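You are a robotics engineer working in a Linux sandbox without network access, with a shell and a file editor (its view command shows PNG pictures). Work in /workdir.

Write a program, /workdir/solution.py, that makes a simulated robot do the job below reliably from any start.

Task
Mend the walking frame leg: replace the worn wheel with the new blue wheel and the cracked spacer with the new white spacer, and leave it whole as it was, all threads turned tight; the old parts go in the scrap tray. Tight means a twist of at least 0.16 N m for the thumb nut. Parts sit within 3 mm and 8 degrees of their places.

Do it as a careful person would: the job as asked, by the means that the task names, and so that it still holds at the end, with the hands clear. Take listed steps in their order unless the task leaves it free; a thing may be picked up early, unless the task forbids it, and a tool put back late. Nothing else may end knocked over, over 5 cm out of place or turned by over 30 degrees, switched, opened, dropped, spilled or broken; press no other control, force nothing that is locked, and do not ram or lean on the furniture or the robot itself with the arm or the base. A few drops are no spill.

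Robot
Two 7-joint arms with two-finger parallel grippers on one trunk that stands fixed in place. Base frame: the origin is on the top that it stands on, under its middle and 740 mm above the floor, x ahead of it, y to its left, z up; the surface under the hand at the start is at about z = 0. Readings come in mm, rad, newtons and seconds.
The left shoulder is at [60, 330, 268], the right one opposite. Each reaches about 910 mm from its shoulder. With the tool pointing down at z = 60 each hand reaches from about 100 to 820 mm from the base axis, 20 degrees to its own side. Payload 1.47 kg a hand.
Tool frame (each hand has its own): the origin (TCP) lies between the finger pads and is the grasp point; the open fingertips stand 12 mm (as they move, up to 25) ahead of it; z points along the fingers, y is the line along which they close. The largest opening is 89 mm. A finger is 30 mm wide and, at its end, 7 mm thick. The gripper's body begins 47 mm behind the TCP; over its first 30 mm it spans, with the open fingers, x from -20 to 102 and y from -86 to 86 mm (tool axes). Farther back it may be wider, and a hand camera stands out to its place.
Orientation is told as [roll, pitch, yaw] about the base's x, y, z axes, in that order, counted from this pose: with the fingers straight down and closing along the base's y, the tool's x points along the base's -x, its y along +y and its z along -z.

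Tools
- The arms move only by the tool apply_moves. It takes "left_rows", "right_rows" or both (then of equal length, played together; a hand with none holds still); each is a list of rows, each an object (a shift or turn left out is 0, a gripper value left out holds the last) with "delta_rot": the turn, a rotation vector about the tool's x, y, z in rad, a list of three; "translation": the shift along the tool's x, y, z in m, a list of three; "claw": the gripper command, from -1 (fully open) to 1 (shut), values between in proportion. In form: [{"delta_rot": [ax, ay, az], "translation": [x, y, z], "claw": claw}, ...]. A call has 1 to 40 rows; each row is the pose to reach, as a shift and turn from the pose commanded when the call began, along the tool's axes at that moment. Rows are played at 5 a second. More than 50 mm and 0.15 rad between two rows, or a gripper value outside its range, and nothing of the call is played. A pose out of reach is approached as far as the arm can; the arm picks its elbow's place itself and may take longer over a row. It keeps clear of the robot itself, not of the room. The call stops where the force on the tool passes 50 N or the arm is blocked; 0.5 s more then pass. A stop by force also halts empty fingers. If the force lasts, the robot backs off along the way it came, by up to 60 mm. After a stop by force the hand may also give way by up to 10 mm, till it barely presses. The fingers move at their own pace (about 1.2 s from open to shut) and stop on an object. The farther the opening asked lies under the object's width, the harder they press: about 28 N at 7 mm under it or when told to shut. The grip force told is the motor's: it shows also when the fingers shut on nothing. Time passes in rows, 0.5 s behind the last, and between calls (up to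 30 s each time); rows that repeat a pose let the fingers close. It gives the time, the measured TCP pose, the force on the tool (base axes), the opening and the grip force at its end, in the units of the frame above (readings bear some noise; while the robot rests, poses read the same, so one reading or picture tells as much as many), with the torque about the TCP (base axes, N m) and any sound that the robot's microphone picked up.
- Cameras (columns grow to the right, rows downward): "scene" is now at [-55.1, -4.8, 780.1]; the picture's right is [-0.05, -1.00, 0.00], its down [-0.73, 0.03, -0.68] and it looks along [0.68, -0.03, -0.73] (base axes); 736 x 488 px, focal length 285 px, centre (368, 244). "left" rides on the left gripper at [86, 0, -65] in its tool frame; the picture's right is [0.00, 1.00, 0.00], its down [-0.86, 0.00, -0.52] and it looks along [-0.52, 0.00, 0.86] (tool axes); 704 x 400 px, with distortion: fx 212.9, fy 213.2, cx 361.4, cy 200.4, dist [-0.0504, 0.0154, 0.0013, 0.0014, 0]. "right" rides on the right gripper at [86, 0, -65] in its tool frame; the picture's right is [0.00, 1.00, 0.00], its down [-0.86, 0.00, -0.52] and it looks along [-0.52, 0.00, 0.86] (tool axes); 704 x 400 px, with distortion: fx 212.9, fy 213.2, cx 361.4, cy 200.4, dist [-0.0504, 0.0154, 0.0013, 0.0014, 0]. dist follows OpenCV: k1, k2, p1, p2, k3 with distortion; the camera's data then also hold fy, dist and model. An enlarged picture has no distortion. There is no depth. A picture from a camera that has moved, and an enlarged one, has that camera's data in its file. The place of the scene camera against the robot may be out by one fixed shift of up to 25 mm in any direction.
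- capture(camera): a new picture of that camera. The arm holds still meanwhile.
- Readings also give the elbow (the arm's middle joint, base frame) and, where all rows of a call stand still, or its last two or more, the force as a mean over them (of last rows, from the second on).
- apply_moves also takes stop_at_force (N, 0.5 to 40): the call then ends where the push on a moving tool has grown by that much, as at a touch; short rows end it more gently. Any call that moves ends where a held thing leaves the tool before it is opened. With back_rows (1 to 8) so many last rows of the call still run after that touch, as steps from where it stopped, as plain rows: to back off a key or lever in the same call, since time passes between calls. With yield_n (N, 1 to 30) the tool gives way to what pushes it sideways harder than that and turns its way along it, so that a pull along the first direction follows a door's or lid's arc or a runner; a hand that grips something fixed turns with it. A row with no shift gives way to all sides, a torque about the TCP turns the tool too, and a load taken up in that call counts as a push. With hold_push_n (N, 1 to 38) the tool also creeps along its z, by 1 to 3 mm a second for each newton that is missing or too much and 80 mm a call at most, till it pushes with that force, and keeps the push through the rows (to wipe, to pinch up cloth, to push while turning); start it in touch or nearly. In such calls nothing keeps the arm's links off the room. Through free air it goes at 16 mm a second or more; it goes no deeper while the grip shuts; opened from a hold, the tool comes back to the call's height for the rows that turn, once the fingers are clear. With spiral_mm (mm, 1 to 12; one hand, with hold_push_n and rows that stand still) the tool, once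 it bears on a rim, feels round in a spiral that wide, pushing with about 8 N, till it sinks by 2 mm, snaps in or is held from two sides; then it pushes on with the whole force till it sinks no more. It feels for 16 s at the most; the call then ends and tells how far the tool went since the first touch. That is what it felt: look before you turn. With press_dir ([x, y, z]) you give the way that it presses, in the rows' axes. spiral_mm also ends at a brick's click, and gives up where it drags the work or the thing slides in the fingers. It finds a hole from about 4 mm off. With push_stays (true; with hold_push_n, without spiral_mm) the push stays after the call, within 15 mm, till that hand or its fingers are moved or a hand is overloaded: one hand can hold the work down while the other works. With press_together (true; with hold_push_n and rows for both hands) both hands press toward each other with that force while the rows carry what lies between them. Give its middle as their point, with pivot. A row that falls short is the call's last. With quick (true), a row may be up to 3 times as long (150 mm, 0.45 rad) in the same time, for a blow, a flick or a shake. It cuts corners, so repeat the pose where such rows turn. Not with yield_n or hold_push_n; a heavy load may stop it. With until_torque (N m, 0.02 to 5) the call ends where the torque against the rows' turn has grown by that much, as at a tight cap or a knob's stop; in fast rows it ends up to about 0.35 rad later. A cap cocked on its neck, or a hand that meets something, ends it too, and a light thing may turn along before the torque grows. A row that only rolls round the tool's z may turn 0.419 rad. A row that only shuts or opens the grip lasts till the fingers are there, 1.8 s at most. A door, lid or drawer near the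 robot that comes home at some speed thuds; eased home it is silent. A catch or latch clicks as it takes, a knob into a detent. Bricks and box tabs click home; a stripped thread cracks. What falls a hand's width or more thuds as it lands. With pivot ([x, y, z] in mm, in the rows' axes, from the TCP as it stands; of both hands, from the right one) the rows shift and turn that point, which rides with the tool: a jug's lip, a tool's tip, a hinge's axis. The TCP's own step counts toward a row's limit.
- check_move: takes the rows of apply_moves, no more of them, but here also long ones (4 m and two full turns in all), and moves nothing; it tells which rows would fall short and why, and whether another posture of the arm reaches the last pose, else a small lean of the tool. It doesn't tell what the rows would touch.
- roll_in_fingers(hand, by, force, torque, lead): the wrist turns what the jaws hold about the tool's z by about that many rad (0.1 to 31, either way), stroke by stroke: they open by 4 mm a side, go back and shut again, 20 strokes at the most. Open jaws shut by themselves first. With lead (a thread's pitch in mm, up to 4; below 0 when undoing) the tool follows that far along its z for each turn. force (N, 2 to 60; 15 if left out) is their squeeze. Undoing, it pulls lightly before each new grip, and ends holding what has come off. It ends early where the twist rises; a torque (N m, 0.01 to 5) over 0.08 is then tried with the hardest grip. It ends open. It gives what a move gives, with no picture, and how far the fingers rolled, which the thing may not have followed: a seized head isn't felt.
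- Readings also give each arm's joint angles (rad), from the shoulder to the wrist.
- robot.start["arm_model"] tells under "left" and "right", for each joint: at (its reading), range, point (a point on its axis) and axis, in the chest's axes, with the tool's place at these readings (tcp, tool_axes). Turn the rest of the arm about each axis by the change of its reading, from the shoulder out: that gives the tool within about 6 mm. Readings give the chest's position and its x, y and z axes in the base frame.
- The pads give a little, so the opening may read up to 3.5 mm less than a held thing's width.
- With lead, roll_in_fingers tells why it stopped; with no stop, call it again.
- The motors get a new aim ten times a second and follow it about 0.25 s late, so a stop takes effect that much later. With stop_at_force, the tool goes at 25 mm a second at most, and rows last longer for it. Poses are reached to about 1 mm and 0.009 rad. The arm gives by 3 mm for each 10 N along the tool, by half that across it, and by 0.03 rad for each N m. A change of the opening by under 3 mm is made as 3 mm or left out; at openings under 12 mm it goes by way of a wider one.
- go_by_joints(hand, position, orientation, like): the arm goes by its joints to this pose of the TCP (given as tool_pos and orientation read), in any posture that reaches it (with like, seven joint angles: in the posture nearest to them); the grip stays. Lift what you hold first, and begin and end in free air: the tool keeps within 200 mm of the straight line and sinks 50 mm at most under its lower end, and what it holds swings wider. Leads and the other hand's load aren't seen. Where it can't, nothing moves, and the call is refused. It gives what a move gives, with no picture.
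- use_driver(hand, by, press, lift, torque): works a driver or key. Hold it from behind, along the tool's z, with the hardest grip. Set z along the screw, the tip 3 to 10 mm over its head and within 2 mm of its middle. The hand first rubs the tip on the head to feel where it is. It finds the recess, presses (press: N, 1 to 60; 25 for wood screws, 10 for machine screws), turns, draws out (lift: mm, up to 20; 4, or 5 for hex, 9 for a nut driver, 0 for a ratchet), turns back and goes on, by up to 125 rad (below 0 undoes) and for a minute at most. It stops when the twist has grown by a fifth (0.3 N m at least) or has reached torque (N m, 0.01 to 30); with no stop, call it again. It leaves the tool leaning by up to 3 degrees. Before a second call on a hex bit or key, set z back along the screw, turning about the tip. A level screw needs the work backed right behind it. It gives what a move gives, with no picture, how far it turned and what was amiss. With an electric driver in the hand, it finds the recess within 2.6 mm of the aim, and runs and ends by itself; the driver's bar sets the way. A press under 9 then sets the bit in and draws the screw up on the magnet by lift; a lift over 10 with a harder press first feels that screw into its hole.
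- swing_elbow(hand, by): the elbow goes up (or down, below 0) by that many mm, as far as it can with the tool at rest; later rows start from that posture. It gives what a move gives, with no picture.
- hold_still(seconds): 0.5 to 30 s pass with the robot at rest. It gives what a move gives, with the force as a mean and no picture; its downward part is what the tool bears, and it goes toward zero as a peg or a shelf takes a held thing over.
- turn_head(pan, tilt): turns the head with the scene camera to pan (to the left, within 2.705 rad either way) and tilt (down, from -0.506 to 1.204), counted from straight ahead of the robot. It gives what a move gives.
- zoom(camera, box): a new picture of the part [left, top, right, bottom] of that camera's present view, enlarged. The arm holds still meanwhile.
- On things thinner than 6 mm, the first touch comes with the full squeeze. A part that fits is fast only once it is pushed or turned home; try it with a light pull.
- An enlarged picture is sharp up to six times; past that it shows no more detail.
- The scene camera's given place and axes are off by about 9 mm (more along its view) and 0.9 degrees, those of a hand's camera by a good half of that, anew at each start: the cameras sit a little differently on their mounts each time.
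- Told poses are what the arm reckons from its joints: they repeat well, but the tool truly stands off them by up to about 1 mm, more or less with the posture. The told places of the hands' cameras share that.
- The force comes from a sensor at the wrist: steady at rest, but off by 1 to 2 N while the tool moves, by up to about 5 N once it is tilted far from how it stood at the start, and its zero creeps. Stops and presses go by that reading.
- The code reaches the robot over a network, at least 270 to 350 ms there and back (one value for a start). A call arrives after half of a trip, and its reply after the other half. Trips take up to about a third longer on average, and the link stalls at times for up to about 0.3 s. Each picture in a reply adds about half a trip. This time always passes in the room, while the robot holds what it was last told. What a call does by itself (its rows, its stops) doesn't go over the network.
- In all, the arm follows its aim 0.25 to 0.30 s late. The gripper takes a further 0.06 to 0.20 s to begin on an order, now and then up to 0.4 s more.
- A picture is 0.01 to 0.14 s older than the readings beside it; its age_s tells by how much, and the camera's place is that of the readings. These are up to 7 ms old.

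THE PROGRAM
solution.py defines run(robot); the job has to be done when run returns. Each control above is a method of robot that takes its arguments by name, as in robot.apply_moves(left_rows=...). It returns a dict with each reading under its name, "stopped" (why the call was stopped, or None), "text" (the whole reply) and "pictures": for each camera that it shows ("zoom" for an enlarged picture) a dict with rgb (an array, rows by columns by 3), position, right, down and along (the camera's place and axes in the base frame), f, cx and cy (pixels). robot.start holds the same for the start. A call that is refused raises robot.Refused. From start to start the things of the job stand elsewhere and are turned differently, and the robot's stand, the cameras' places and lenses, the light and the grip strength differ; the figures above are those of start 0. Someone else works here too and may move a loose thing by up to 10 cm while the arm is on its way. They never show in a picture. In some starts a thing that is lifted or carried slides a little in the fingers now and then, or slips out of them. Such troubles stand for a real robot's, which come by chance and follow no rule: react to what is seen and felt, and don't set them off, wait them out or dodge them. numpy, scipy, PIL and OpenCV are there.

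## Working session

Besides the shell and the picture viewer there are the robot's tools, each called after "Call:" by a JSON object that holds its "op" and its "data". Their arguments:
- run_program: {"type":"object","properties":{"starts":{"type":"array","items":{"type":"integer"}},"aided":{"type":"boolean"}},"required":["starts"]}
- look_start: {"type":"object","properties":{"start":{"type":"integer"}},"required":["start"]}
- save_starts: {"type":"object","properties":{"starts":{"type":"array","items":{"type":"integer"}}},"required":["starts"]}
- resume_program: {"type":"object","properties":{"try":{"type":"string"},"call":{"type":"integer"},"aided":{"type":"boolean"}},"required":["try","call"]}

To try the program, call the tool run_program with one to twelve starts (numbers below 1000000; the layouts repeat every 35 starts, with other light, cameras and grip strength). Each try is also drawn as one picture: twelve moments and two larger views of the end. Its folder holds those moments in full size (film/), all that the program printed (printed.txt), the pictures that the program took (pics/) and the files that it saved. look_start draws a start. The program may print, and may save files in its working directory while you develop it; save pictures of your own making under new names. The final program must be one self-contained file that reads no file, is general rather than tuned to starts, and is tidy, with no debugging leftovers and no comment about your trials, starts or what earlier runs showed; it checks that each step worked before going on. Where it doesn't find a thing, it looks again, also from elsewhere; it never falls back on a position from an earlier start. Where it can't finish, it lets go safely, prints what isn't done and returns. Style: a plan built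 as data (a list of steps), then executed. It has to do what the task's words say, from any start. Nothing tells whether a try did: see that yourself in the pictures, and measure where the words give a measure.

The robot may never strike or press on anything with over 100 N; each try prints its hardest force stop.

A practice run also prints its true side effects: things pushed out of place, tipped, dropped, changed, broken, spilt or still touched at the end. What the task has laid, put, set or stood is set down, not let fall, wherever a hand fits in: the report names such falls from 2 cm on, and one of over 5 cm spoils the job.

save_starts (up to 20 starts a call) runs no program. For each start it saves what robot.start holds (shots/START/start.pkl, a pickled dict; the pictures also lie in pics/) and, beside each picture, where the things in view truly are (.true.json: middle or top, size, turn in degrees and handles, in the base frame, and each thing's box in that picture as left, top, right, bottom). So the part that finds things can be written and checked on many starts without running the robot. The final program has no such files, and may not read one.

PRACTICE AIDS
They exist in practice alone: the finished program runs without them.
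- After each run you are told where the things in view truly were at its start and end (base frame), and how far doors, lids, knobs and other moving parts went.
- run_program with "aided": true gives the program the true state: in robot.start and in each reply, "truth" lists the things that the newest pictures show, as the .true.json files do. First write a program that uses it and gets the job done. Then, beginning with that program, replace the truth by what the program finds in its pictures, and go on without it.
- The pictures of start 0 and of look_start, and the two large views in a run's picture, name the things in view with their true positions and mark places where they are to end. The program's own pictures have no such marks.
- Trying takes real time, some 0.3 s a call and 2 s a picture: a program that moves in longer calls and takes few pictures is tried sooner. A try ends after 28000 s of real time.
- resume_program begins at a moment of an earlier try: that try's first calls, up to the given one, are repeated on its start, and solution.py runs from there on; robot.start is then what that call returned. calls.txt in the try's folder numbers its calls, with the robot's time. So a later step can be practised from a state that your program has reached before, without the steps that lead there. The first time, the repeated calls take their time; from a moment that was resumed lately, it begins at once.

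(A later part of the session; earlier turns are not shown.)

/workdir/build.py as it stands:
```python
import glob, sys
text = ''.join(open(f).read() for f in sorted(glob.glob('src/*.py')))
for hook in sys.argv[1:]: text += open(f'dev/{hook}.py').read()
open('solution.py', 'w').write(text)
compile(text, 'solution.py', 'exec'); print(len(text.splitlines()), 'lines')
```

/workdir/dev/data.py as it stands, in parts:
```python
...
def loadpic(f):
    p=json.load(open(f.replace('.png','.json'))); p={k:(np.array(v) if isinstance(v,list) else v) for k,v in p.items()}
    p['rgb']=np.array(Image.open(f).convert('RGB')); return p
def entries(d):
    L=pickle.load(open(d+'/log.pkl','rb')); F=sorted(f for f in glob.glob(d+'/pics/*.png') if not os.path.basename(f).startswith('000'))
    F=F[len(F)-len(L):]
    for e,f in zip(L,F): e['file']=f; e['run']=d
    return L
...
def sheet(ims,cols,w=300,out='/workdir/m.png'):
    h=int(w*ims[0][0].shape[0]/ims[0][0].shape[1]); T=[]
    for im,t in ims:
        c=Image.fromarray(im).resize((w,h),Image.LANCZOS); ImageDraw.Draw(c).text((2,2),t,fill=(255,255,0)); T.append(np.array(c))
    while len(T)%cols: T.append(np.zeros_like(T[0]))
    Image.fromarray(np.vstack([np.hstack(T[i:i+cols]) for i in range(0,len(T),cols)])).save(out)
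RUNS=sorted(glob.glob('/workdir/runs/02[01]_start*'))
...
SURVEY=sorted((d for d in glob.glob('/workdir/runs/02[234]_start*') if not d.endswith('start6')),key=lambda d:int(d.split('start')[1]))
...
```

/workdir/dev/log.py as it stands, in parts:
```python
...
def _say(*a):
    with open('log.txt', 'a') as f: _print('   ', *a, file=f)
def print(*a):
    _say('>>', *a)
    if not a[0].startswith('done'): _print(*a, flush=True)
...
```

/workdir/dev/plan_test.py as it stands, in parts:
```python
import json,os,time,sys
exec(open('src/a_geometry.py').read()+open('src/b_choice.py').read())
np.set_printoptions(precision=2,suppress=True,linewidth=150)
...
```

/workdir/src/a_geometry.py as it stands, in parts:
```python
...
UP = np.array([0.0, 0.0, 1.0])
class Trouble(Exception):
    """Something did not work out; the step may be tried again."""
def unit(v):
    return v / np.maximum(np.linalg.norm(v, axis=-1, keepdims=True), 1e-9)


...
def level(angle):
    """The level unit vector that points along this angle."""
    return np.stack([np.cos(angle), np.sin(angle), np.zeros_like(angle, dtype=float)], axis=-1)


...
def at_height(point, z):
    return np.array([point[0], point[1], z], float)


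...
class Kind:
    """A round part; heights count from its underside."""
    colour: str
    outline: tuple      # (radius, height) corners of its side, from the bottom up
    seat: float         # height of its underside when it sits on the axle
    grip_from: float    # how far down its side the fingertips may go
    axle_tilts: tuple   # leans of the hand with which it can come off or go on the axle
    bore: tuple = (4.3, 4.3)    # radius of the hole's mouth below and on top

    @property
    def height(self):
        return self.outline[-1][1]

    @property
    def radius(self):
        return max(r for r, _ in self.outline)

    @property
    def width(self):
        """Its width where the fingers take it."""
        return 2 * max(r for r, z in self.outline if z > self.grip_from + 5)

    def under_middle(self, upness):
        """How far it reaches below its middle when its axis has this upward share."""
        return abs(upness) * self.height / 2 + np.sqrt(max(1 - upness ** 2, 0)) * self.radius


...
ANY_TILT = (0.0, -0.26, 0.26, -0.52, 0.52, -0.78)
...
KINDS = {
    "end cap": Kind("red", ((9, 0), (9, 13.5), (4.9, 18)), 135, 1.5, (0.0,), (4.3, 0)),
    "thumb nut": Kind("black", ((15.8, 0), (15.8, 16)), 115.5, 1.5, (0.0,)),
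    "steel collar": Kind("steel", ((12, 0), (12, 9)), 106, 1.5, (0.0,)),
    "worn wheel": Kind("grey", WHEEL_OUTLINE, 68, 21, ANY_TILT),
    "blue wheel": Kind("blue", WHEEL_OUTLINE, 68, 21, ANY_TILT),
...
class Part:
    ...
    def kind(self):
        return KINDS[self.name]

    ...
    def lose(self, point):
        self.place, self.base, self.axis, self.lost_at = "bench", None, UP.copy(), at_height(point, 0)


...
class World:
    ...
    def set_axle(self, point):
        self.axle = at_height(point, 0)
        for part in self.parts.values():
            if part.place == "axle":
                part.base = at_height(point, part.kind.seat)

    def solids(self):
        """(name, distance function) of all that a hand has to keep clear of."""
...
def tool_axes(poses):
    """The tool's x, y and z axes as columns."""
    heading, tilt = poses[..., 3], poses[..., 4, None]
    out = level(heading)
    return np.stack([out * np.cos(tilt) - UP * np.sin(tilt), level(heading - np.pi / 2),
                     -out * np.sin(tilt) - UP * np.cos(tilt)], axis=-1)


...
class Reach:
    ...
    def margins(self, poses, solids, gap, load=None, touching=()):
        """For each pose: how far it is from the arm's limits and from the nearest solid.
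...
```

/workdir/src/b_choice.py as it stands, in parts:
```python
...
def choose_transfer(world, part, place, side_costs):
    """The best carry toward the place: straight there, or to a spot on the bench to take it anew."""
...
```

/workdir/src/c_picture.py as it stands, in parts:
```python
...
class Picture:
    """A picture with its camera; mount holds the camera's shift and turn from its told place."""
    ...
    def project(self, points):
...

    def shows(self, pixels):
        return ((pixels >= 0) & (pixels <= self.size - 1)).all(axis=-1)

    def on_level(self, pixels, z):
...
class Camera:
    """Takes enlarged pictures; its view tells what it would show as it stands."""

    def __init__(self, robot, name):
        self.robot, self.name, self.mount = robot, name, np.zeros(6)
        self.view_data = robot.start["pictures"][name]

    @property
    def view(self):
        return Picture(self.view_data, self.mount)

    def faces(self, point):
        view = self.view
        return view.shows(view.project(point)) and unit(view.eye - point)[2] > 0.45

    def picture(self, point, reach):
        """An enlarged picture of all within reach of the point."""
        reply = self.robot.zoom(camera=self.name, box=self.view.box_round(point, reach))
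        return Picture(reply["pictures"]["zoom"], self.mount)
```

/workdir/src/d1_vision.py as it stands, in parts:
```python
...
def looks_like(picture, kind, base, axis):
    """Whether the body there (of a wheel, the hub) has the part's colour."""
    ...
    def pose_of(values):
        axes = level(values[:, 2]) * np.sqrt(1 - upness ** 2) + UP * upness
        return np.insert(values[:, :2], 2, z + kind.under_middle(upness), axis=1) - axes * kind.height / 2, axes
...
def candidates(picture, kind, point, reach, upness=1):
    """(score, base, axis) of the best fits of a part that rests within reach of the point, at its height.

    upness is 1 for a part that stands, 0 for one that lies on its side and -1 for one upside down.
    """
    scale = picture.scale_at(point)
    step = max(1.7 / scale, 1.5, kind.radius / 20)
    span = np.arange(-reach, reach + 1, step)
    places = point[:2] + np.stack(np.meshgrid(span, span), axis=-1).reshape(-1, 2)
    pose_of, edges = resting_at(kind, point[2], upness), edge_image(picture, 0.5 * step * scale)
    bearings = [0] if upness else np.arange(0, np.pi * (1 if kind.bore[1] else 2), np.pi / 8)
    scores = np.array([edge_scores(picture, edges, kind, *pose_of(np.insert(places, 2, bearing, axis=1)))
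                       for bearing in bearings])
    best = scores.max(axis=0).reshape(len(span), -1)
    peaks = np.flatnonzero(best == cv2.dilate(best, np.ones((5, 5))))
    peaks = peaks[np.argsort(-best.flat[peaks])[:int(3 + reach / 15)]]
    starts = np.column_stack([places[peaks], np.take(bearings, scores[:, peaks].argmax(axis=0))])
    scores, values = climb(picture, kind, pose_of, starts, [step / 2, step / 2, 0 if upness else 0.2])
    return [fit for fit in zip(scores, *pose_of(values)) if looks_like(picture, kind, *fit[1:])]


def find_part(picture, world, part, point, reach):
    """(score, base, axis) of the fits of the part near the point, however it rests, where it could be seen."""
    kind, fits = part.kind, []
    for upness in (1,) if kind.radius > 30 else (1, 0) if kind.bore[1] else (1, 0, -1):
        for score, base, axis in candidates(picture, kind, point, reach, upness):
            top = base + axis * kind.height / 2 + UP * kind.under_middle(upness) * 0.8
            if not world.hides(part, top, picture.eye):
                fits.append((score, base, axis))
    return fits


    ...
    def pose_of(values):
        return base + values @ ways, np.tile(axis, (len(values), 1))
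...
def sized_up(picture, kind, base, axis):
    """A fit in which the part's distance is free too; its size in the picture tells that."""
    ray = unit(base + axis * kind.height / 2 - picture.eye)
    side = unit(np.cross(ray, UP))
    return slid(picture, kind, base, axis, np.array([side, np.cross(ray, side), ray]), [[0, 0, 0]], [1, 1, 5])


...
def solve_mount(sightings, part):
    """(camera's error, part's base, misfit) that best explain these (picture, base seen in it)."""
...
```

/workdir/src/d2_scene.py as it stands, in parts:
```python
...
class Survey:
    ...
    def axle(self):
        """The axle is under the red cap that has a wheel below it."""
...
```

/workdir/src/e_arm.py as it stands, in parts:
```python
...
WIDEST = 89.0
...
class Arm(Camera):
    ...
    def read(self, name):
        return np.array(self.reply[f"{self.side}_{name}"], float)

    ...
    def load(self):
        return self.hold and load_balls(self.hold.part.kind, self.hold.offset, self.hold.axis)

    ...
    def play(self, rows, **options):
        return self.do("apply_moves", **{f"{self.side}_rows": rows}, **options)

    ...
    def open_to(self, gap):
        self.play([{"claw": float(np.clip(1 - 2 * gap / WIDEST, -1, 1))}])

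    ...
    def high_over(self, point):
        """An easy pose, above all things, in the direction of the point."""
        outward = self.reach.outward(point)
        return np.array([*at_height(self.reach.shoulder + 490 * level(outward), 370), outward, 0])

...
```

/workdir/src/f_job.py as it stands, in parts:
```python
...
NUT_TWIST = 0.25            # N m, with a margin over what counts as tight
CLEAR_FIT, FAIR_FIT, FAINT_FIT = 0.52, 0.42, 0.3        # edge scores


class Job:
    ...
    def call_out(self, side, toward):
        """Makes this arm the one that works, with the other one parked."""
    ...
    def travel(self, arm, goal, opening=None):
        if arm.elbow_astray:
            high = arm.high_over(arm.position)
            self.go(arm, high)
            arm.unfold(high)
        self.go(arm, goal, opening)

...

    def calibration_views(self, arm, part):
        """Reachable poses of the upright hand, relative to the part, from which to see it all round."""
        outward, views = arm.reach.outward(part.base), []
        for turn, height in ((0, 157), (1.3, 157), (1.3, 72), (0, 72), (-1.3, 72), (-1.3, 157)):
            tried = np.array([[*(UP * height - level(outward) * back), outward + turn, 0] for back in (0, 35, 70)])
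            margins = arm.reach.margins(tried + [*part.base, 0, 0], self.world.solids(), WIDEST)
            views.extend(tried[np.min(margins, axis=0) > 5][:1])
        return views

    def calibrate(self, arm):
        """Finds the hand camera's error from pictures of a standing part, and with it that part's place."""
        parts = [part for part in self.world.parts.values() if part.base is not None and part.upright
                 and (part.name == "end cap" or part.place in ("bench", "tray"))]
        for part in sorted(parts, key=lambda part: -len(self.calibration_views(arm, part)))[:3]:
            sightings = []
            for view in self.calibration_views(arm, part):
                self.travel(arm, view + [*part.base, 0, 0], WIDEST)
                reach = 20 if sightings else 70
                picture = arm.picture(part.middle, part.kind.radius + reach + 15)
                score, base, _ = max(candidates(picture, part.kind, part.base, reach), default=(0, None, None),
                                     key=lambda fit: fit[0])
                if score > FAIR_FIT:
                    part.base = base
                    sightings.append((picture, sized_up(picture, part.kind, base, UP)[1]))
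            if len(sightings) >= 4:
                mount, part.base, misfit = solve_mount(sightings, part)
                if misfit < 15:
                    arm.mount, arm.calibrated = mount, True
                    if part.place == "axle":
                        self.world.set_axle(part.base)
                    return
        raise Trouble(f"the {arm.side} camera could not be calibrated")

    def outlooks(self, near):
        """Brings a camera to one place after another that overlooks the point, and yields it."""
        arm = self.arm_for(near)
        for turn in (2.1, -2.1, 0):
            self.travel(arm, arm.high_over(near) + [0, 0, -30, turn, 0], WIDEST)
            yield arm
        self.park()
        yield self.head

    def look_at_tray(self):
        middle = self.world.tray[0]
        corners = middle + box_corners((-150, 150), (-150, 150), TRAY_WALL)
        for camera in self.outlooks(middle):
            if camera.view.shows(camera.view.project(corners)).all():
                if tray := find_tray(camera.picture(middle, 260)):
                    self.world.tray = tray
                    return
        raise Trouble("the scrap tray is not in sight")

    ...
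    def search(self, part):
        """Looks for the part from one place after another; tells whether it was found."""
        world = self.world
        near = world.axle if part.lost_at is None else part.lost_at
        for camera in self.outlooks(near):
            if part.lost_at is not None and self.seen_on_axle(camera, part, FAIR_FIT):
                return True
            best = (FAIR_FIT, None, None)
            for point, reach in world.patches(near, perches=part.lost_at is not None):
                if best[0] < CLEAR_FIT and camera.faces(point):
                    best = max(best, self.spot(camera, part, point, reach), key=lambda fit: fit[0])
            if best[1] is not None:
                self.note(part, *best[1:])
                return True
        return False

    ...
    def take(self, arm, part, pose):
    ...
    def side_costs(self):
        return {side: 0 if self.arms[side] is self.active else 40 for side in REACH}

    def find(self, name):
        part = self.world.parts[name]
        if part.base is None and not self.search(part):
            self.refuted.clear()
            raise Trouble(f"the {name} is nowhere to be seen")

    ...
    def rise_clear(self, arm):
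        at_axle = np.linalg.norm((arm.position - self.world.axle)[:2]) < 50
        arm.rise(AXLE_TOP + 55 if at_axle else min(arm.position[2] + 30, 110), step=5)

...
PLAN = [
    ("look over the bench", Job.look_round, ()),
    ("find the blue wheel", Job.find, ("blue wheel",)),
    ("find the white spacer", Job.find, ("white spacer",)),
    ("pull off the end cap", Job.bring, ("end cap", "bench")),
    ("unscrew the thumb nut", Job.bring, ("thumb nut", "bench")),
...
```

View /workdir/runs/025_start13/pics/000_scene.png

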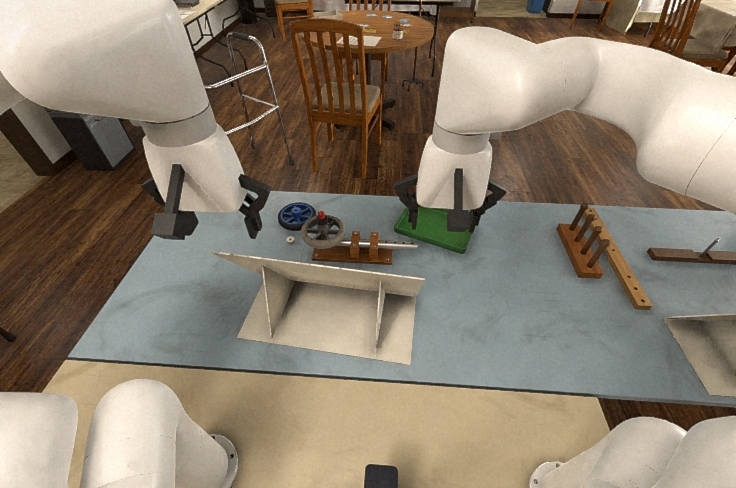

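```bash
cd /workdir && cp -r src src_v25 && python3 - <<'EOF'
import re
p='src/a_geometry.py'; s=open(p).read()
s=s.replace('''    bore: tuple = (4.3, 4.3)    # radius of the hole's mouth below and on top
''','''    rests: tuple = (1, 0)       # upward share of its axis in each way that it can rest on a level
    bore: tuple = (4.3, 4.3)    # radius of the hole's mouth below and on top
''')
s=s.replace('''        return abs(upness) * self.height / 2 + np.sqrt(max(1 - upness ** 2, 0)) * self.radius
''','''        return max(upness * (self.height / 2 - z) + np.sqrt(max(1 - upness ** 2, 0)) * r
                   for r, z in ((self.width / 2, 0), *self.outline))
''')
s=s.replace('135, 1.5, (0.0,), (4.3, 0)),','135, 1.5, (0.0,), (1, 0, -0.7, -1), (4.3, 0)),')
s=s.replace('68, 21, ANY_TILT),','68, 21, ANY_TILT, (1,)),')
open(p,'w').write(s)
EOF
cat > t.py <<'EOF'
exec(open('dev/data.py').read())
import time
M1=pickle.load(open('dev/mounts.pkl','rb')); M2=pickle.load(open('dev/mounts2.pkl','rb'))
print(list(M1.items())[:1], list(M2.items())[:1])
for d in RUNS+sorted(glob.glob('runs/025*')):
    try: L=entries(d)
    except Exception as x: print(d,x); continue
    from collections import Counter
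    c=Counter((n,t['tilt']) for e in L for n,t in e['truth'].items() if n in KINDS and t.get('tilt',0)>20)
    print(d[-12:],len(L),dict(c))
L=entries(SURVEY[0]); print([(e['n'],e['cam'],e['why'][1]) for e in L])
EOF
python3 t.py
```

```text
[(('/workdir/runs/020_start0', 'left'), array([ 0.07, -1.78,  6.27,  0.  , -0.  , -0.  ]))] [('/workdir/runs/022_start0', array([-1.  ,  0.23, -8.36, -0.01,  0.  ,  0.  ]))]
s/020_start0 37 {}
/020_start13 37 {}
s/020_start3 22 {}
s/021_start1 45 {}
/021_start10 52 {}
/021_start11 16 {}
/021_start12 48 {}
/021_start14 16 {}
/021_start16 48 {}
s/021_start2 16 {}
s/021_start3 51 {}
s/021_start4 16 {}
s/021_start5 48 {}
s/021_start7 50 {}
s/021_start8 54 {('end cap', 88): 2}
s/025_start0 48 {}
s/025_start1 48 {}
/025_start11 168 {}
/025_start13 14 {}
/025_start16 436 {('end cap', 135): 422, ('steel collar', 180): 401}
s/025_start2 41 {}
s/025_start4 80 {('steel collar', 90): 8}
s/025_start8 46 {}
[(5, 'scene', 'run'), (6, 'scene', '_collect'), (7, 'scene', '_collect'), (8, 'scene', '_collect'), (9, 'scene', '_collect'), (10, 'scene', '_collect'), (11, 'scene', '_collect'), (12, 'scene', '_collect'), (13, 'scene', '_collect'), (14, 'scene', '_collect'), (15, 'scene', '_collect'), (16, 'scene', '_collect'), (17, 'scene', '_collect'), (18, 'scene', '_collect'), (19, 'scene', '_collect'), (20, 'scene', '_collect'), (21, 'scene', '_collect'), (24, 'right', '_collect'), (25, 'right', '_collect'), (26, 'right', '_collect'), (27, 'right', '_collect'), (28, 'right', '_collect'), (29, 'right', '_collect'), (30, 'right', '_collect'), (31, 'right', '_collect'), (32, 'right', '_collect'), (34, 'right', '_collect'), (35, 'right', '_collect'), (36, 'right', '_collect'), (37, 'right', '_collect'), (38, 'right', '_collect'), (39, 'right', '_collect'),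 (40, 'right', '_collect'), (41, 'right', '_collect'), (42, 'right', '_collect'), (43, 'right', '_collect'), (44, 'right', '_collect'), (45, 'right', '_collect'), (48, 'right', '_collect'), (49, 'right', '_collect'), (50, 'right', '_collect'), (51, 'right', '_collect'), (52, 'right', '_collect'), (53, 'right', '_collect'), (54, 'right', '_collect'), (55, 'right', '_collect'), (56, 'right', '_collect'), (58, 'right', 'calibrate'), (60, 'right', 'calibrate'), (62, 'right', 'calibrate'), (64, 'right', 'calibrate'), (66, 'right', 'calibrate'), (68, 'right', 'calibrate')]
```

```bash
cd /workdir && python3 - <<'EOF'
p='src/e_arm.py'; s=open(p).read()
old=s[s.index("    @property\n    def view(self):"):]
new='''    @property
    def view(self):
        return self.view_from(self.position, self.axes)

    def view_from(self, position, axes):
        first, (first_position, first_axes) = self.view_data, self.first_frame
        turn = axes @ first_axes.T
        return Picture({**first, "position": position + turn @ (first["position"] - first_position),
                        **{name: turn @ first[name] for name in ("right", "down", "along")}}, self.mount)

    def viewpoints(self, point, looks, solids):
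        """For each (turn, height), a pose within reach from which the camera sees the point well."""
        outward, poses = self.reach.outward(point), []
        for turn, height in looks:
            tried = np.array([[*(point + UP * height - level(outward) * back), outward + turn, tilt]
                              for back in range(0, 176, 35) for tilt in (0, -0.4)])
            roomy = np.min(self.reach.margins(tried, solids, WIDEST), axis=0) > 5
            poses += [pose for pose in tried[roomy] if self.view_from(pose[:3], tool_axes(pose)).faces(point, 50)][:1]
        return poses
'''
s=s.replace(old,new); open(p,'w').write(s)

p='src/c_picture.py'; s=open(p).read()
s=s.replace('''    def shows(self, pixels):
        return ((pixels >= 0) & (pixels <= self.size - 1)).all(axis=-1)
''','''    def shows(self, points, margin=0):
        pixels = self.project(points)
        return ((pixels >= margin) & (pixels < self.size - margin)).all(axis=-1)

    def faces(self, point, margin=0):
        """Whether it shows the point from well above."""
        return self.shows(point, margin) and unit(self.eye - point)[2] > 0.45
''')
s=s.replace('''    def faces(self, point):
        view = self.view
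        return view.shows(view.project(point)) and unit(view.eye - point)[2] > 0.45

''','')
open(p,'w').write(s)

p='src/f_job.py'; s=open(p).read()
old=s[s.index("    def calibration_views(self"):s.index("    def outlooks(self")]
new='''    def calibrate(self, arm):
        """Finds the hand camera's error from pictures of a standing part, and with it that part's place."""
        world = self.world
        known = [part for part in world.parts.values() if part.base is not None and part.upright]
        stack = sorted((part for part in known if part.place == "axle"), key=lambda part: part.base[2])
        marks = [(part, arm.viewpoints(part.middle, CALIBRATION_LOOKS, world.solids()))
                 for part in stack[-1:] + [part for part in known if part.place in ("bench", "tray")]]
        for part, poses in sorted(marks, key=lambda mark: -len(mark[1]))[:3]:
            sightings = []
            for pose in poses:
                self.travel(arm, pose, WIDEST)
                reach = 20 if sightings else 70
                picture = arm.picture(part.middle, part.kind.radius + reach + 15)
                for _, base, _ in candidates(picture, part.kind, part.base, reach, 1)[:1]:
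                    score, measured = sized_up(picture, part.kind, base, UP)
                    if score > FAIR_FIT:
                        part.base = base
                        sightings.append((picture, measured))
            if len(sightings) >= 4:
                mount, part.base, misfit = solve_mount(sightings, part)
                if misfit < 15:
                    arm.mount, arm.calibrated = mount, True
                    if part.place == "axle":
                        world.set_axle(part.base)
                    return
        raise Trouble(f"the {arm.side} camera could not be calibrated")

'''
s=s.replace(old,new)
s=s.replace("camera.view.shows(camera.view.project(corners)).all()","camera.view.shows(corners).all()").replace("camera.faces(","camera.view.faces(")
s=s.replace('''# edge scores
''','''# edge scores
CALIBRATION_LOOKS = ((0, 148), (1.3, 148), (1.3, 63), (0, 63), (-1.3, 63), (-1.3, 148))     # turn, height
''')
open(p,'w').write(s)

p='src/d1_vision.py'; s=open(p).read()
s=s.replace("    return [fit for fit in zip(scores, *pose_of(values)) if looks_like(picture, kind, *fit[1:])]","    fits = sorted(zip(scores, *pose_of(values)), key=lambda fit: -fit[0])\n    return [fit for fit in fits if looks_like(picture, kind, *fit[1:])]")
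s=s.replace("for upness in (1,) if kind.radius > 30 else (1, 0) if kind.bore[1] else (1, 0, -1):","for upness in kind.rests:")
s=s.replace("bearings = [0] if upness else","bearings = [0] if abs(upness) == 1 else").replace("0 if upness else 0.2","0 if abs(upness) == 1 else 0.2")
open(p,'w').write(s)
EOF
cat > dev/drop.py <<'EOF'


# ======== dev hook: drop parts on purpose and photograph them
def _truth(job, arm, name):
    for near in (arm.position, job.world.axle):
        for turn in (2.1, -2.1):
            try: job.travel(arm, arm.high_over(near) + [0, 0, -30, turn, 0], WIDEST)
            except Trouble: continue
            r = job.robot.capture(camera=arm.side)
            t = {t['name']: t for t in r.get('truth', [])}.get(name)
            if t: return t
def _drop(job, name):
    rng = np.random.default_rng(int(abs(job.world.axle[0] * 977 + len(name) * 13)))
    part = job.world.parts[name]
    job.find(name)
    move = choose_transfer(job.world, part, 'bench', job.side_costs())
    arm = job.call_out(move.side, part.base)
    job.take(arm, part, move.take)
    for _ in range(500):
        p = job.world.axle + [rng.uniform(-80, 120), rng.uniform(-230, 200), rng.uniform(60, 150)]
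        pose = np.array([*p, arm.reach.outward(p) + rng.uniform(-1, 1), rng.choice([-1.1, -0.9, -0.7, 0.7])])
        if np.min(arm.reach.margins(pose[None], job.world.solids(), 50, arm.load)) > 8: break
    job.travel(arm, pose)
    arm.hold = None; arm.open_to(60); part.lose(arm.position); arm.play([{}] * 8); job.rise_clear(arm)
    t = _truth(job, arm, name); _say('DROPPED', name, pose, t)
    if not t: return
    c = np.array(t['centre'], float)
    part.base = at_height(c, max(c[2] - 8, 0))
    for turn in (2.1, -2.1):
        job.travel(arm, arm.high_over(job.world.axle) + [0, 0, -30, turn, 0], WIDEST)
        if arm.view.faces(c): arm.picture(c + [*rng.uniform(-100, 100, 2), 0], 1.3 * 135 + 8)
    for pose in arm.viewpoints(c, ((0, 66), (1.3, 66), (-1.3, 66), (2.4, 100)), job.world.solids()):
        job.travel(arm, pose, 50)
        arm.picture(c, part.kind.radius + 35)
PLAN[3:] = [('drop ' + n, _drop, (n,)) for n in ('white spacer', 'end cap', 'thumb nut', 'steel collar')]
TRIES = 2
EOF
python3 build.py log vlog drop
```

```text
1680 lines
```

Call:
{"op": "run_program", "data": {"starts": [0,1,2,3,5,7,10,11,12,13,14,17], "aided": true}}

```text
start 0: the program ran to its end; ended at 521 s after 124 calls; force stops 0; side effects: none; picture: runs/026_start0/film.png
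truly, at the start (base frame, mm): white spacer middle [622.0, 163.0, 8.0], turned -119.0 degrees; blue wheel middle [636.0, 41.0, 19.0], turned 41.0 degrees; steel collar middle [640.0, -110.0, 111.0], turned 90.0 degrees; thumb nut middle [640.0, -110.0, 124.0], turned 90.0 degrees; end cap middle [640.0, -110.0, 144.0], turned 90.0 degrees; worn wheel middle [640.0, -110.0, 87.0], turned 90.0 degrees; scrap tray top [746.0, -452.0, 4.0], turned 73.0 degrees; leaflet middle [403.0, -186.0, 133.0], turned 86.0 degrees
truly, at the end (base frame, mm): 
real s 684

start 1: the program ran to its end; ended at 613 s after 173 calls; force stops 0; side effects: none; picture: runs/026_start1/film.png
truly, at the start (base frame, mm): white spacer middle [748.0, 102.0, 8.0], turned 166.0 degrees; blue wheel middle [640.0, 58.0, 19.0], turned -175.0 degrees; thumb nut middle [640.0, -110.0, 124.0], turned 90.0 degrees; end cap middle [640.0, -110.0, 144.0], turned 90.0 degrees; worn wheel middle [640.0, -110.0, 87.0], turned 90.0 degrees; cracked spacer middle [640.0, -110.0, 60.0], turned 90.0 degrees; scrap tray top [757.0, -442.0, 4.0], turned 94.0 degrees; leaflet middle [382.0, -53.0, 133.0], turned 91.0 degrees
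truly, at the end (base frame, mm): white spacer middle [668.0, 79.0, 11.0], turned 41.0 degrees; blue wheel middle [640.0, 58.0, 19.0], turned -175.0 degrees; steel collar middle [536.0, -324.0, 11.0], turned 42.0 degrees; thumb nut middle [760.0, 85.0, 8.0], turned 7.0 degrees; end cap middle [702.0, -308.0, 10.0], turned 93.0 degrees; worn wheel middle [640.0, -110.0, 87.0], turned 90.0 degrees; cracked spacer middle [640.0, -110.0, 60.0], turned 90.0 degrees; scrap tray top [757.0, -442.0, 4.0], turned 94.0 degrees; scrap tray middle [757.0, -442.0, 13.0], turned 94.0 degrees; leaflet middle [375.0, -47.0, 133.0], turned 90.0 degrees
  the steel collar slipped out of the fingers
real s 834

start 2: the program ran to its end; ended at 60 s after 29 calls; force stops 0; side effects: none; picture: runs/026_start2/film.png
truly, at the start (base frame, mm): white spacer middle [457.0, -31.0, 8.0], turned 10.0 degrees; blue wheel middle [683.0, 122.0, 19.0], turned -55.0 degrees; thumb nut middle [540.0, -10.0, 124.0], turned 90.0 degrees; end cap middle [540.0, -10.0, 144.0], turned 90.0 degrees; worn wheel middle [540.0, -10.0, 87.0], turned 90.0 degrees; scrap tray top [632.0, -351.0, 4.0], turned 91.0 degrees; leaflet middle [323.0, 16.0, 133.0], turned 91.0 degrees
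truly, at the end (base frame, mm): white spacer middle [457.0, -31.0, 8.0], turned 10.0 degrees; blue wheel middle [683.0, 122.0, 19.0], turned -55.0 degrees; steel collar middle [540.0, -10.0, 111.0], turned 90.0 degrees; thumb nut middle [540.0, -10.0, 124.0], turned 90.0 degrees; end cap middle [540.0, -10.0, 144.0], turned 90.0 degrees; worn wheel middle [540.0, -10.0, 87.0], turned 90.0 degrees; cracked spacer middle [540.0, -10.0, 60.0], turned 90.0 degrees; scrap tray top [632.0, -351.0, 4.0], turned 91.0 degrees
  no hand can bring the white spacer to the bench
  no hand can bring the white spacer to the bench
not done: drop white spacer; drop end cap; drop thumb nut; drop steel collar
real s 68

start 3: the program ran to its end; ended at 540 s after 143 calls; force stops 0; side effects: none; picture: runs/026_start3/film.png
truly, at the start (base frame, mm): white spacer middle [567.0, 215.0, 8.0], turned -99.0 degrees; blue wheel middle [541.0, 373.0, 19.0], turned -34.0 degrees; thumb nut middle [540.0, 90.0, 124.0], turned 90.0 degrees; end cap middle [540.0, 90.0, 144.0], turned 90.0 degrees; worn wheel middle [540.0, 90.0, 87.0], turned 90.0 degrees; cracked spacer middle [540.0, 90.0, 60.0], turned 90.0 degrees; scrap tray top [691.0, -76.0, 4.0], turned 86.0 degrees; leaflet middle [310.0, 33.0, 133.0], turned 99.0 degrees
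truly, at the end (base frame, mm): white spacer middle [498.0, 240.0, 11.0], turned 146.0 degrees; blue wheel middle [541.0, 374.0, 19.0], turned -34.0 degrees; steel collar middle [609.0, 335.0, 5.0], turned -41.0 degrees; thumb nut middle [721.0, -1.0, 20.0], turned 99.0 degrees; worn wheel middle [540.0, 90.0, 87.0], turned 90.0 degrees; scrap tray top [691.0, -76.0, 4.0], turned 86.0 degrees; leaflet middle [310.0, 33.0, 133.0], turned 99.0 degrees; yarn peg middle [510.0, -660.0, 69.0], turned 90.0 degrees; scrap tray middle [691.0, -76.0, 13.0], turned 86.0 degrees
real s 671

start 5: the program ran to its end; ended at 565 s after 142 calls; force stops 0; side effects: none; picture: runs/026_start5/film.png
truly, at the start (base frame, mm): white spacer middle [578.0, 56.0, 8.0], turned -39.0 degrees; blue wheel middle [793.0, -190.0, 19.0], turned -1.0 degrees; thumb nut middle [640.0, -110.0, 124.0], turned 90.0 degrees; end cap middle [640.0, -110.0, 144.0], turned 90.0 degrees; worn wheel middle [640.0, -110.0, 87.0], turned 90.0 degrees; cracked spacer middle [640.0, -110.0, 60.0], turned 90.0 degrees; scrap tray top [771.0, -432.0, 4.0], turned 60.0 degrees; leaflet middle [414.0, -114.0, 133.0], turned 93.0 degrees
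truly, at the end (base frame, mm): 
  the arm did not get through
real s 773

start 7: the program ran to its end; ended at 525 s after 133 calls; force stops 0; side effects: none; picture: runs/026_start7/film.png
truly, at the start (base frame, mm): white spacer middle [829.0, 96.0, 8.0], turned 41.0 degrees; blue wheel middle [630.0, 179.0, 19.0], turned -111.0 degrees; thumb nut middle [590.0, -60.0, 124.0], turned 90.0 degrees; end cap middle [590.0, -60.0, 144.0], turned 90.0 degrees; worn wheel middle [590.0, -60.0, 87.0], turned 90.0 degrees; scrap tray top [723.0, -351.0, 4.0], turned 67.0 degrees; leaflet middle [384.0, -55.0, 133.0], turned 98.0 degrees
truly, at the end (base frame, mm): white spacer middle [662.0, 166.0, 19.0], turned 136.0 degrees; blue wheel middle [630.0, 179.0, 19.0], turned -111.0 degrees; steel collar middle [590.0, -60.0, 111.0], turned 90.0 degrees; thumb nut middle [606.0, 52.0, 8.0], turned 40.0 degrees; end cap middle [643.0, 73.0, 9.0], turned 35.0 degrees; worn wheel middle [590.0, -60.0, 87.0], turned 90.0 degrees; cracked spacer middle [590.0, -60.0, 60.0], turned 90.0 degrees; scrap tray top [723.0, -351.0, 4.0], turned 67.0 degrees; leaflet middle [384.0, -55.0, 133.0], turned 98.0 degrees
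  the arm did not get through
  the arm did not get through
  the arm did not get through
not done: drop steel collar
real s 707

start 10: the program ran to its end; ended at 547 s after 147 calls; force stops 0; side effects: none; picture: runs/026_start10/film.png
truly, at the start (base frame, mm): white spacer middle [816.0, -38.0, 8.0], turned -176.0 degrees; blue wheel middle [579.0, 164.0, 19.0], turned -79.0 degrees; thumb nut middle [590.0, -10.0, 124.0], turned 90.0 degrees; end cap middle [590.0, -10.0, 144.0], turned 90.0 degrees; worn wheel middle [590.0, -10.0, 87.0], turned 90.0 degrees; scrap tray top [692.0, -365.0, 4.0], turned 69.0 degrees; leaflet middle [325.0, -6.0, 133.0], turned 90.0 degrees
truly, at the end (base frame, mm): white spacer middle [600.0, 138.0, 14.0], turned 26.0 degrees; blue wheel middle [579.0, 164.0, 19.0], turned -79.0 degrees; steel collar middle [590.0, -10.0, 111.0], turned 90.0 degrees; thumb nut middle [766.0, -105.0, 8.0], turned 5.0 degrees; end cap middle [725.0, 0.0, 9.0], turned 107.0 degrees; worn wheel middle [590.0, -10.0, 87.0], turned 90.0 degrees; scrap tray top [692.0, -365.0, 4.0], turned 69.0 degrees
  the arm did not get through
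  the arm did not get through
not done: drop thumb nut; drop steel collar
real s 746

start 11: the program ran to its end; ended at 594 s after 171 calls; force stops 0; side effects: none; picture: runs/026_start11/film.png
truly, at the start (base frame, mm): white spacer middle [742.0, 214.0, 8.0], turned 35.0 degrees; blue wheel middle [498.0, 145.0, 19.0], turned -122.0 degrees; thumb nut middle [540.0, -10.0, 124.0], turned 90.0 degrees; end cap middle [540.0, -10.0, 144.0], turned 90.0 degrees; worn wheel middle [540.0, -10.0, 87.0], turned 90.0 degrees; scrap tray top [691.0, -234.0, 4.0], turned 95.0 degrees; leaflet middle [279.0, -49.0, 133.0], turned 89.0 degrees
truly, at the end (base frame, mm): white spacer middle [599.0, 58.0, 11.0], turned -104.0 degrees; blue wheel middle [498.0, 145.0, 19.0], turned -122.0 degrees; steel collar middle [686.0, 129.0, 5.0], turned 88.0 degrees; thumb nut middle [348.0, -683.0, 16.0], turned -119.0 degrees; end cap middle [430.0, -223.0, 9.0], turned 19.0 degrees; worn wheel middle [540.0, -10.0, 87.0], turned 90.0 degrees; cracked spacer middle [540.0, -10.0, 60.0], turned 90.0 degrees; scrap tray top [691.0, -234.0, 4.0], turned 95.0 degrees; scrap tray middle [691.0, -234.0, 13.0], turned 95.0 degrees; leaflet middle [279.0, -49.0, 133.0], turned 89.0 degrees
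  the white spacer is not as it was
real s 826

start 12: the program ran to its end; ended at 598 s after 163 calls; force stops 0; side effects: none; picture: runs/026_start12/film.png
truly, at the start (base frame, mm): white spacer middle [741.0, 66.0, 8.0], turned 115.0 degrees; blue wheel middle [549.0, 238.0, 19.0], turned -132.0 degrees; steel collar middle [540.0, 90.0, 111.0], turned 90.0 degrees; thumb nut middle [540.0, 90.0, 124.0], turned 90.0 degrees; end cap middle [540.0, 90.0, 144.0], turned 90.0 degrees; worn wheel middle [540.0, 90.0, 87.0], turned 90.0 degrees; cracked spacer middle [540.0, 90.0, 60.0], turned 90.0 degrees; scrap tray top [676.0, -257.0, 4.0], turned 65.0 degrees; leaflet middle [294.0, 31.0, 133.0], turned 95.0 degrees
truly, at the end (base frame, mm): white spacer middle [540.0, 206.0, 11.0], turned 58.0 degrees; blue wheel middle [549.0, 238.0, 19.0], turned -132.0 degrees; steel collar middle [576.0, 213.0, 11.0], turned 38.0 degrees; thumb nut middle [688.0, -20.0, 8.0], turned 3.0 degrees; end cap middle [812.0, 45.0, 9.0], turned 83.0 degrees; worn wheel middle [540.0, 90.0, 87.0], turned 90.0 degrees; scrap tray top [676.0, -257.0, 4.0], turned 65.0 degrees; leaflet middle [294.0, 31.0, 133.0], turned 95.0 degrees; yarn peg middle [510.0, -660.0, 69.0], turned 90.0 degrees
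real s 780

start 13: the program ran to its end; ended at 516 s after 136 calls; force stops 0; side effects: none; picture: runs/026_start13/film.png
truly, at the start (base frame, mm): white spacer middle [665.0, 302.0, 8.0], turned -55.0 degrees; blue wheel middle [774.0, 304.0, 19.0], turned -99.0 degrees; steel collar middle [640.0, 190.0, 111.0], turned 90.0 degrees; thumb nut middle [640.0, 190.0, 124.0], turned 90.0 degrees; end cap middle [640.0, 190.0, 144.0], turned 90.0 degrees; worn wheel middle [640.0, 190.0, 87.0], turned 90.0 degrees; scrap tray top [765.0, -146.0, 4.0], turned 68.0 degrees; leaflet middle [412.0, 141.0, 133.0], turned 85.0 degrees
truly, at the end (base frame, mm): white spacer middle [729.0, 31.0, 11.0], turned -110.0 degrees; blue wheel middle [774.0, 304.0, 19.0], turned -99.0 degrees; steel collar middle [697.0, -5.0, 5.0], turned -141.0 degrees; thumb nut middle [509.0, 390.0, 16.0], turned -99.0 degrees; end cap middle [698.0, -62.0, 9.0], turned -178.0 degrees; worn wheel middle [640.0, 190.0, 87.0], turned 90.0 degrees; cracked spacer middle [640.0, 190.0, 60.0], turned 90.0 degrees; scrap tray top [765.0, -146.0, 4.0], turned 68.0 degrees; scrap tray middle [765.0, -146.0, 13.0], turned 68.0 degrees; leaflet middle [407.0, 144.0, 133.0], turned 86.0 degrees
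real s 633

start 14: the program ran to its end; ended at 490 s after 130 calls; force stops 0; side effects: walker spacer on the floor; picture: runs/026_start14/film.png
truly, at the start (base frame, mm): white spacer middle [663.0, 110.0, 8.0], turned -111.0 degrees; blue wheel middle [531.0, 147.0, 19.0], turned -159.0 degrees; thumb nut middle [540.0, -60.0, 124.0], turned 90.0 degrees; end cap middle [540.0, -60.0, 144.0], turned 90.0 degrees; worn wheel middle [540.0, -60.0, 87.0], turned 90.0 degrees; cracked spacer middle [540.0, -60.0, 60.0], turned 90.0 degrees; scrap tray top [621.0, -413.0, 4.0], turned 76.0 degrees; leaflet middle [281.0, -139.0, 133.0], turned 90.0 degrees
truly, at the end (base frame, mm): white spacer middle [344.0, -294.0, -729.0], turned 111.0 degrees; blue wheel middle [531.0, 147.0, 19.0], turned -159.0 degrees; steel collar middle [713.0, -125.0, 5.0], turned 122.0 degrees; thumb nut middle [412.0, -77.0, 16.0], turned -34.0 degrees; end cap middle [683.0, -209.0, 9.0], turned 42.0 degrees; worn wheel middle [540.0, -60.0, 87.0], turned 90.0 degrees; cracked spacer middle [540.0, -60.0, 60.0], turned 90.0 degrees; scrap tray top [621.0, -413.0, 4.0], turned 76.0 degrees; scrap tray middle [621.0, -413.0, 13.0], turned 76.0 degrees; leaflet middle [262.0, -136.0, 133.0], turned 93.0 degrees
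real s 616

start 17: the program ran to its end; ended at 499 s after 129 calls; force stops 0; side effects: walker nut on the floor; picture: runs/026_start17/film.png
truly, at the start (base frame, mm): white spacer middle [631.0, -4.0, 8.0], turned -56.0 degrees; blue wheel middle [545.0, 146.0, 19.0], turned 42.0 degrees; steel collar middle [540.0, -60.0, 111.0], turned 90.0 degrees; thumb nut middle [540.0, -60.0, 124.0], turned 90.0 degrees; end cap middle [540.0, -60.0, 144.0], turned 90.0 degrees; worn wheel middle [540.0, -60.0, 87.0], turned 90.0 degrees; cracked spacer middle [540.0, -60.0, 60.0], turned 90.0 degrees; scrap tray top [657.0, -413.0, 4.0], turned 59.0 degrees; leaflet middle [316.0, -7.0, 133.0], turned 92.0 degrees
truly, at the end (base frame, mm): white spacer middle [367.0, -337.0, 11.0], turned 148.0 degrees; blue wheel middle [545.0, 146.0, 19.0], turned 42.0 degrees; steel collar middle [440.0, -227.0, 5.0], turned 148.0 degrees; thumb nut middle [-1798.0, -414.0, -724.0], turned 50.0 degrees; end cap middle [627.0, 99.0, 9.0], turned -167.0 degrees; worn wheel middle [540.0, -60.0, 87.0], turned 90.0 degrees; scrap tray top [657.0, -413.0, 4.0], turned 59.0 degrees; leaflet middle [315.0, -7.0, 133.0], turned 91.0 degrees; scrap tray middle [657.0, -413.0, 13.0], turned 59.0 degrees
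real s 577
```

```bash
cd /workdir && for s in 5 7 10; do grep -B2 "did not get through" runs/026_start$s/log.txt | cut -c1-330; done; grep -h DROPPED runs/026_*/log.txt | sed 's/.*DROPPED//; s/\[.*\] {.*centre/ /; s/.size[^]]*\]//; s/.foot.*//' | tr -d "'" | paste - - | cut -c1-200
```

```text
    #91 t424 r rise<take [ 638.1  -110.9   194.1     3.36    0.  ] F [ 0.   0.9 -0.2] Mz 0.0 gap 30.7 q237 [ 0.62  0.66 -2.78] el 65
    #92 t427 r go<travel [663.1  -84.1  244.6    2.83  -0.16] F [ 0.3  0.9 -0.2] Mz 0.01 gap 30.7 q237 [ 1.07  0.5  -2.38] el 19 right hand out of reach, approached as far as the arm can: row 9 (row 9: the arm is stretched; short by 8.0 mm
    >>   the arm did not get through
        choose_transfer steel collar Transfer(side='left', take=array([589.75, -59.65, 132.8 ,  -0.63,   0.  ]), put=array([688.94,  64.84,  26.8 ,  -0.6 ,   0.  ]), place='bench', spot=array([688.94,  64.84,   0.  ]), cost=np.float64(60.052103202456564))
    #129 t520 l go<travel [512.5  135.3  352.3   -0.49  -0.1 ] F [-0.1 -0.2 -0.9] Mz 0.0 gap 60.0 q237 [ 0.66 -0.14  3.01] el 200 left hand out of reach, approached as far as the arm can: row 1 (row 1: joint 5, 6, 7 at its end (1 is at the 
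    >>   the arm did not get through
--
        choose_transfer steel collar Transfer(side='left', take=array([589.75, -59.65, 132.8 ,  -0.63,   0.  ]), put=array([688.94,  64.84,  26.8 ,  -0.6 ,   0.  ]), place='bench', spot=array([688.94,  64.84,   0.  ]), cost=np.float64(60.052103202456564))
    #131 t522 l go<travel [512.5  135.3  352.3   -0.49  -0.1 ] F [-0.1 -0.1 -0.9] Mz 0.01 gap 60.0 q237 [ 0.66 -0.14  3.01] el 200 left hand out of reach, approached as far as the arm can: row 1 (row 1: joint 5, 6, 7 at its end (1 is at the 
    >>   the arm did not get through
    #132 t524 l open_to<recover [512.5  135.3  352.3   -0.49  -0.1 ] F [-0.3 -0.2 -0.8] Mz 0.01 gap 60.0 q237 [ 0.66 -0.14  3.01] el 200
    #133 t525 l go<park [512.5  135.3  352.3   -0.49  -0.1 ] F [-0.1  0.  -0.9] Mz 0.01 gap 60.0 q237 [ 0.66 -0.14  3.01] el 200 left hand out of reach, approached as far as the arm can: row 1 (row 1: joint 5, 6, 7 at its end (1 is at the 
    >>   the arm did not get through
    #114 t462 r go<travel [647.6   83.6  189.6    1.23  -0.61] F [ 0.  -0.3 -0.4] Mz 0.03 gap 31.9 q237 [ 0.65  0.48 -0.89] el 55
    #115 t466 r go<travel [676.9  133.6   94.3    0.06  -0.91] F [-0.2 -0.6 -0.3] Mz 0.11 gap 31.9 q237 [ 1.17 -0.89  0.87] el 145 the right forearm leant on something, up to 24 N
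    >>   the arm did not get through
--
    #133 t508 r rise<take [771.4  -89.6   77.6    0.32  -0.26] F [-0.1 -0.5 -0.5] Mz 0.04 gap 31.9 q237 [ 1.07 -0.58 -0.26] el 59
    #134 t514 r go<travel [677.1  135.6  135.7    0.06  -0.92] F [-0.2 -0.6 -0.5] Mz 0.1 gap 31.9 q237 [ 1.18 -1.    0.58] el 167 the right forearm leant on something, up to 54 N hardest press of base, trunk or arm so far: 53 N stops so far: 1 stopped in row 21 (right hand): the arm was blocked (forearm on something outside); th
    >>   the arm did not get through
 white spacer  : [533.0, -268.0, 11.0], , yaw: -59.0, tilt: 90, 	 end cap  : [704.0, -257.0, 9.0], , yaw: -176.0, tilt: 88, 
 thumb nut [ 615.2  -320.97  107.      0.91   -0.9 ] None	 steel collar [ 580.72 -252.93  144.14   -0.68   -0.7 ] None
 white spacer  : [668.0, 79.0, 11.0], , yaw: 41.0, tilt: 90, 	 end cap  : [702.0, -308.0, 10.0], , yaw: 93.0, tilt: 135, 
 thumb nut  : [760.0, 85.0, 8.0], , yaw: 7.0, tilt: 180, 	 steel collar  : [536.0, -324.0, 11.0], , yaw: 42.0, tilt: 90, 
 white spacer  : [600.0, 138.0, 14.0], , yaw: 26.0, tilt: 108, 	 end cap  : [725.0, 0.0, 9.0], , yaw: 107.0, tilt: 90, 
 white spacer  : [599.0, 58.0, 11.0], , yaw: -104.0, tilt: 90, 	 end cap  : [430.0, -223.0, 9.0], , yaw: 19.0, tilt: 90, 
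 thumb nut  : [348.0, -683.0, 16.0], , yaw: -119.0, tilt: 90, 	 steel collar  : [686.0, 129.0, 5.0], , yaw: 88.0, tilt: 180, 
 white spacer  : [540.0, 206.0, 11.0], , yaw: 58.0, tilt: 90, 	 end cap  : [812.0, 45.0, 9.0], , yaw: 83.0, tilt: 88, 
 thumb nut  : [688.0, -20.0, 8.0], , yaw: 3.0, tilt: 180, 	 steel collar  : [576.0, 213.0, 11.0], , yaw: 38.0, tilt: 90, 
 white spacer  : [729.0, 31.0, 11.0], , yaw: -110.0, tilt: 90, 	 end cap  : [698.0, -62.0, 9.0], , yaw: -178.0, tilt: 88, 
 thumb nut  : [509.0, 390.0, 16.0], , yaw: -99.0, tilt: 90, 	 steel collar  : [697.0, -5.0, 5.0], , yaw: -141.0, tilt: 0, 
 white spacer  : [344.0, -294.0, -729.0], , yaw: 111.0, tilt: 90, 	 end cap  : [683.0, -209.0, 9.0], , yaw: 42.0, tilt: 88, 
 thumb nut  : [412.0, -77.0, 16.0], , yaw: -34.0, tilt: 90, 	 steel collar  : [713.0, -125.0, 5.0], , yaw: 122.0, tilt: 180, 
 white spacer  : [367.0, -337.0, 11.0], , yaw: 148.0, tilt: 90, 	 end cap  : [627.0, 99.0, 9.0], , yaw: -167.0, tilt: 0, 
 thumb nut  : [-1798.0, -414.0, -724.0], , yaw: 50.0, tilt: 90, 	 steel collar  : [440.0, -227.0, 5.0], , yaw: 148.0, tilt: 0, 
 white spacer  : [498.0, 240.0, 11.0], , yaw: 146.0, tilt: 90, 	 end cap  : [595.0, 65.0, 9.0], , yaw: -29.0, tilt: 90, 
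 thumb nut  : [721.0, -1.0, 20.0], , yaw: 99.0, tilt: 90, 	 steel collar  : [609.0, 335.0, 5.0], , yaw: -41.0, tilt: 0, 
 white spacer [702.02  33.13 138.03  -0.16  -1.1 ] None	 end cap [ 630.93 -294.22  137.52    0.68   -0.9 ] None
 thumb nut [752.75   1.8   65.53   1.08  -0.7 ] None	 steel collar [702.02  33.13 138.03  -0.16  -1.1 ] None
 white spacer  : [662.0, 166.0, 19.0], , yaw: 136.0, tilt: 132, 	 end cap  : [617.0, 61.0, 9.0], , yaw: 39.0, tilt: 88, 
 thumb nut [530.34 126.54  89.09  -1.08  -0.9 ] None	
```

```bash
cd /workdir && sed -n '/DROPPED end cap/,$p' runs/026_start7/log.txt | grep -v find_part | cut -c1-250 | sed -n '28,52p'; cat > t.py <<'EOF'
exec(open('dev/data.py').read())
L=entries('runs/026_start5')
print([(e['n'],e['cam'],len(e['truth'])) for e in L][-16:])
sheet([(loadpic(e['file'])['rgb'],str(e['n'])) for e in L if e['why'][0]=='_truth'][:6],3,500)
EOF
python3 t.py
```

```text
    #124 t511 l rise<rise_clear [530.2  126.4  109.6   -1.07  -0.9 ] F [-0.5  0.1 -0.8] Mz 0.05 gap 60.0 q237 [0.77 0.89 0.67] el 209
    #125 t515 l go<travel [512.5  135.1  352.3   -0.48  -0.1 ] F [-0.1  0.1 -0.9] Mz 0.01 gap 60.0 q237 [ 0.65 -0.14  3.01] el 201 left hand out of reach, approached as far as the arm can: row 15 (row 15: joint 5, 6, 7 at its end (1 is at th
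    #126 t516 l go<travel [512.5  135.3  352.3   -0.49  -0.1 ] F [-0.1 -0.2 -0.9] Mz 0.0 gap 60.0 q237 [ 0.66 -0.14  3.01] el 200 left hand out of reach, approached as far as the arm can: row 1 (row 1: joint 5, 6, 7 at its end (1 is at the 
    #127 t517 l go<travel [512.5  135.3  352.3   -0.49  -0.1 ] F [-0.1 -0.2 -0.9] Mz 0.0 gap 60.0 q237 [ 0.66 -0.14  3.01] el 200 left hand out of reach, approached as far as the arm can: row 1 (row 1: joint 5, 6, 7 at its end (1 is at the 
    #128 t518 l go<travel [512.5  135.3  352.3   -0.49  -0.1 ] F [-0.2 -0.1 -0.9] Mz 0.0 gap 60.0 q237 [ 0.66 -0.14  3.01] el 200 left hand out of reach, approached as far as the arm can: row 1 (row 1: joint 5, 6, 7 at its end (1 is at the 
    DROPPED thumb nut [530.34 126.54  89.09  -1.08  -0.9 ] None
    >> done: drop thumb nut
        choose_transfer steel collar Transfer(side='left', take=array([589.75, -59.65, 132.8 ,  -0.63,   0.  ]), put=array([688.94,  64.84,  26.8 ,  -0.6 ,   0.  ]), place='bench', spot=array([688.94,  64.84,   0.  ]), cost=np.float64(60.052103202456
    #129 t520 l go<travel [512.5  135.3  352.3   -0.49  -0.1 ] F [-0.1 -0.2 -0.9] Mz 0.0 gap 60.0 q237 [ 0.66 -0.14  3.01] el 200 left hand out of reach, approached as far as the arm can: row 1 (row 1: joint 5, 6, 7 at its end (1 is at the 
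    >>   the arm did not get through
    #130 t521 l open_to<recover [512.5  135.3  352.3   -0.49  -0.1 ] F [-0.2 -0.1 -0.9] Mz 0.01 gap 60.0 q237 [ 0.66 -0.14  3.01] el 200
        choose_transfer steel collar Transfer(side='left', take=array([589.75, -59.65, 132.8 ,  -0.63,   0.  ]), put=array([688.94,  64.84,  26.8 ,  -0.6 ,   0.  ]), place='bench', spot=array([688.94,  64.84,   0.  ]), cost=np.float64(60.052103202456
    #131 t522 l go<travel [512.5  135.3  352.3   -0.49  -0.1 ] F [-0.1 -0.1 -0.9] Mz 0.01 gap 60.0 q237 [ 0.66 -0.14  3.01] el 200 left hand out of reach, approached as far as the arm can: row 1 (row 1: joint 5, 6, 7 at its end (1 is at the 
    >>   the arm did not get through
    #132 t524 l open_to<recover [512.5  135.3  352.3   -0.49  -0.1 ] F [-0.3 -0.2 -0.8] Mz 0.01 gap 60.0 q237 [ 0.66 -0.14  3.01] el 200
    #133 t525 l go<park [512.5  135.3  352.3   -0.49  -0.1 ] F [-0.1  0.  -0.9] Mz 0.01 gap 60.0 q237 [ 0.66 -0.14  3.01] el 200 left hand out of reach, approached as far as the arm can: row 1 (row 1: joint 5, 6, 7 at its end (1 is at the 
    >>   the arm did not get through
    >> not done: drop steel collar
    >> real s 707
[(54, 'right', 0), (57, 'right', 0), (72, 'right', 0), (75, 'right', 0), (78, 'right', 0), (81, 'right', 0), (98, 'right', 0), (102, 'right', 0), (112, 'right', 0), (115, 'right', 0), (118, 'right', 0), (121, 'right', 0), (132, 'right', 0), (136, 'right', 0), (139, 'right', 0), (142, 'right', 0)]
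```

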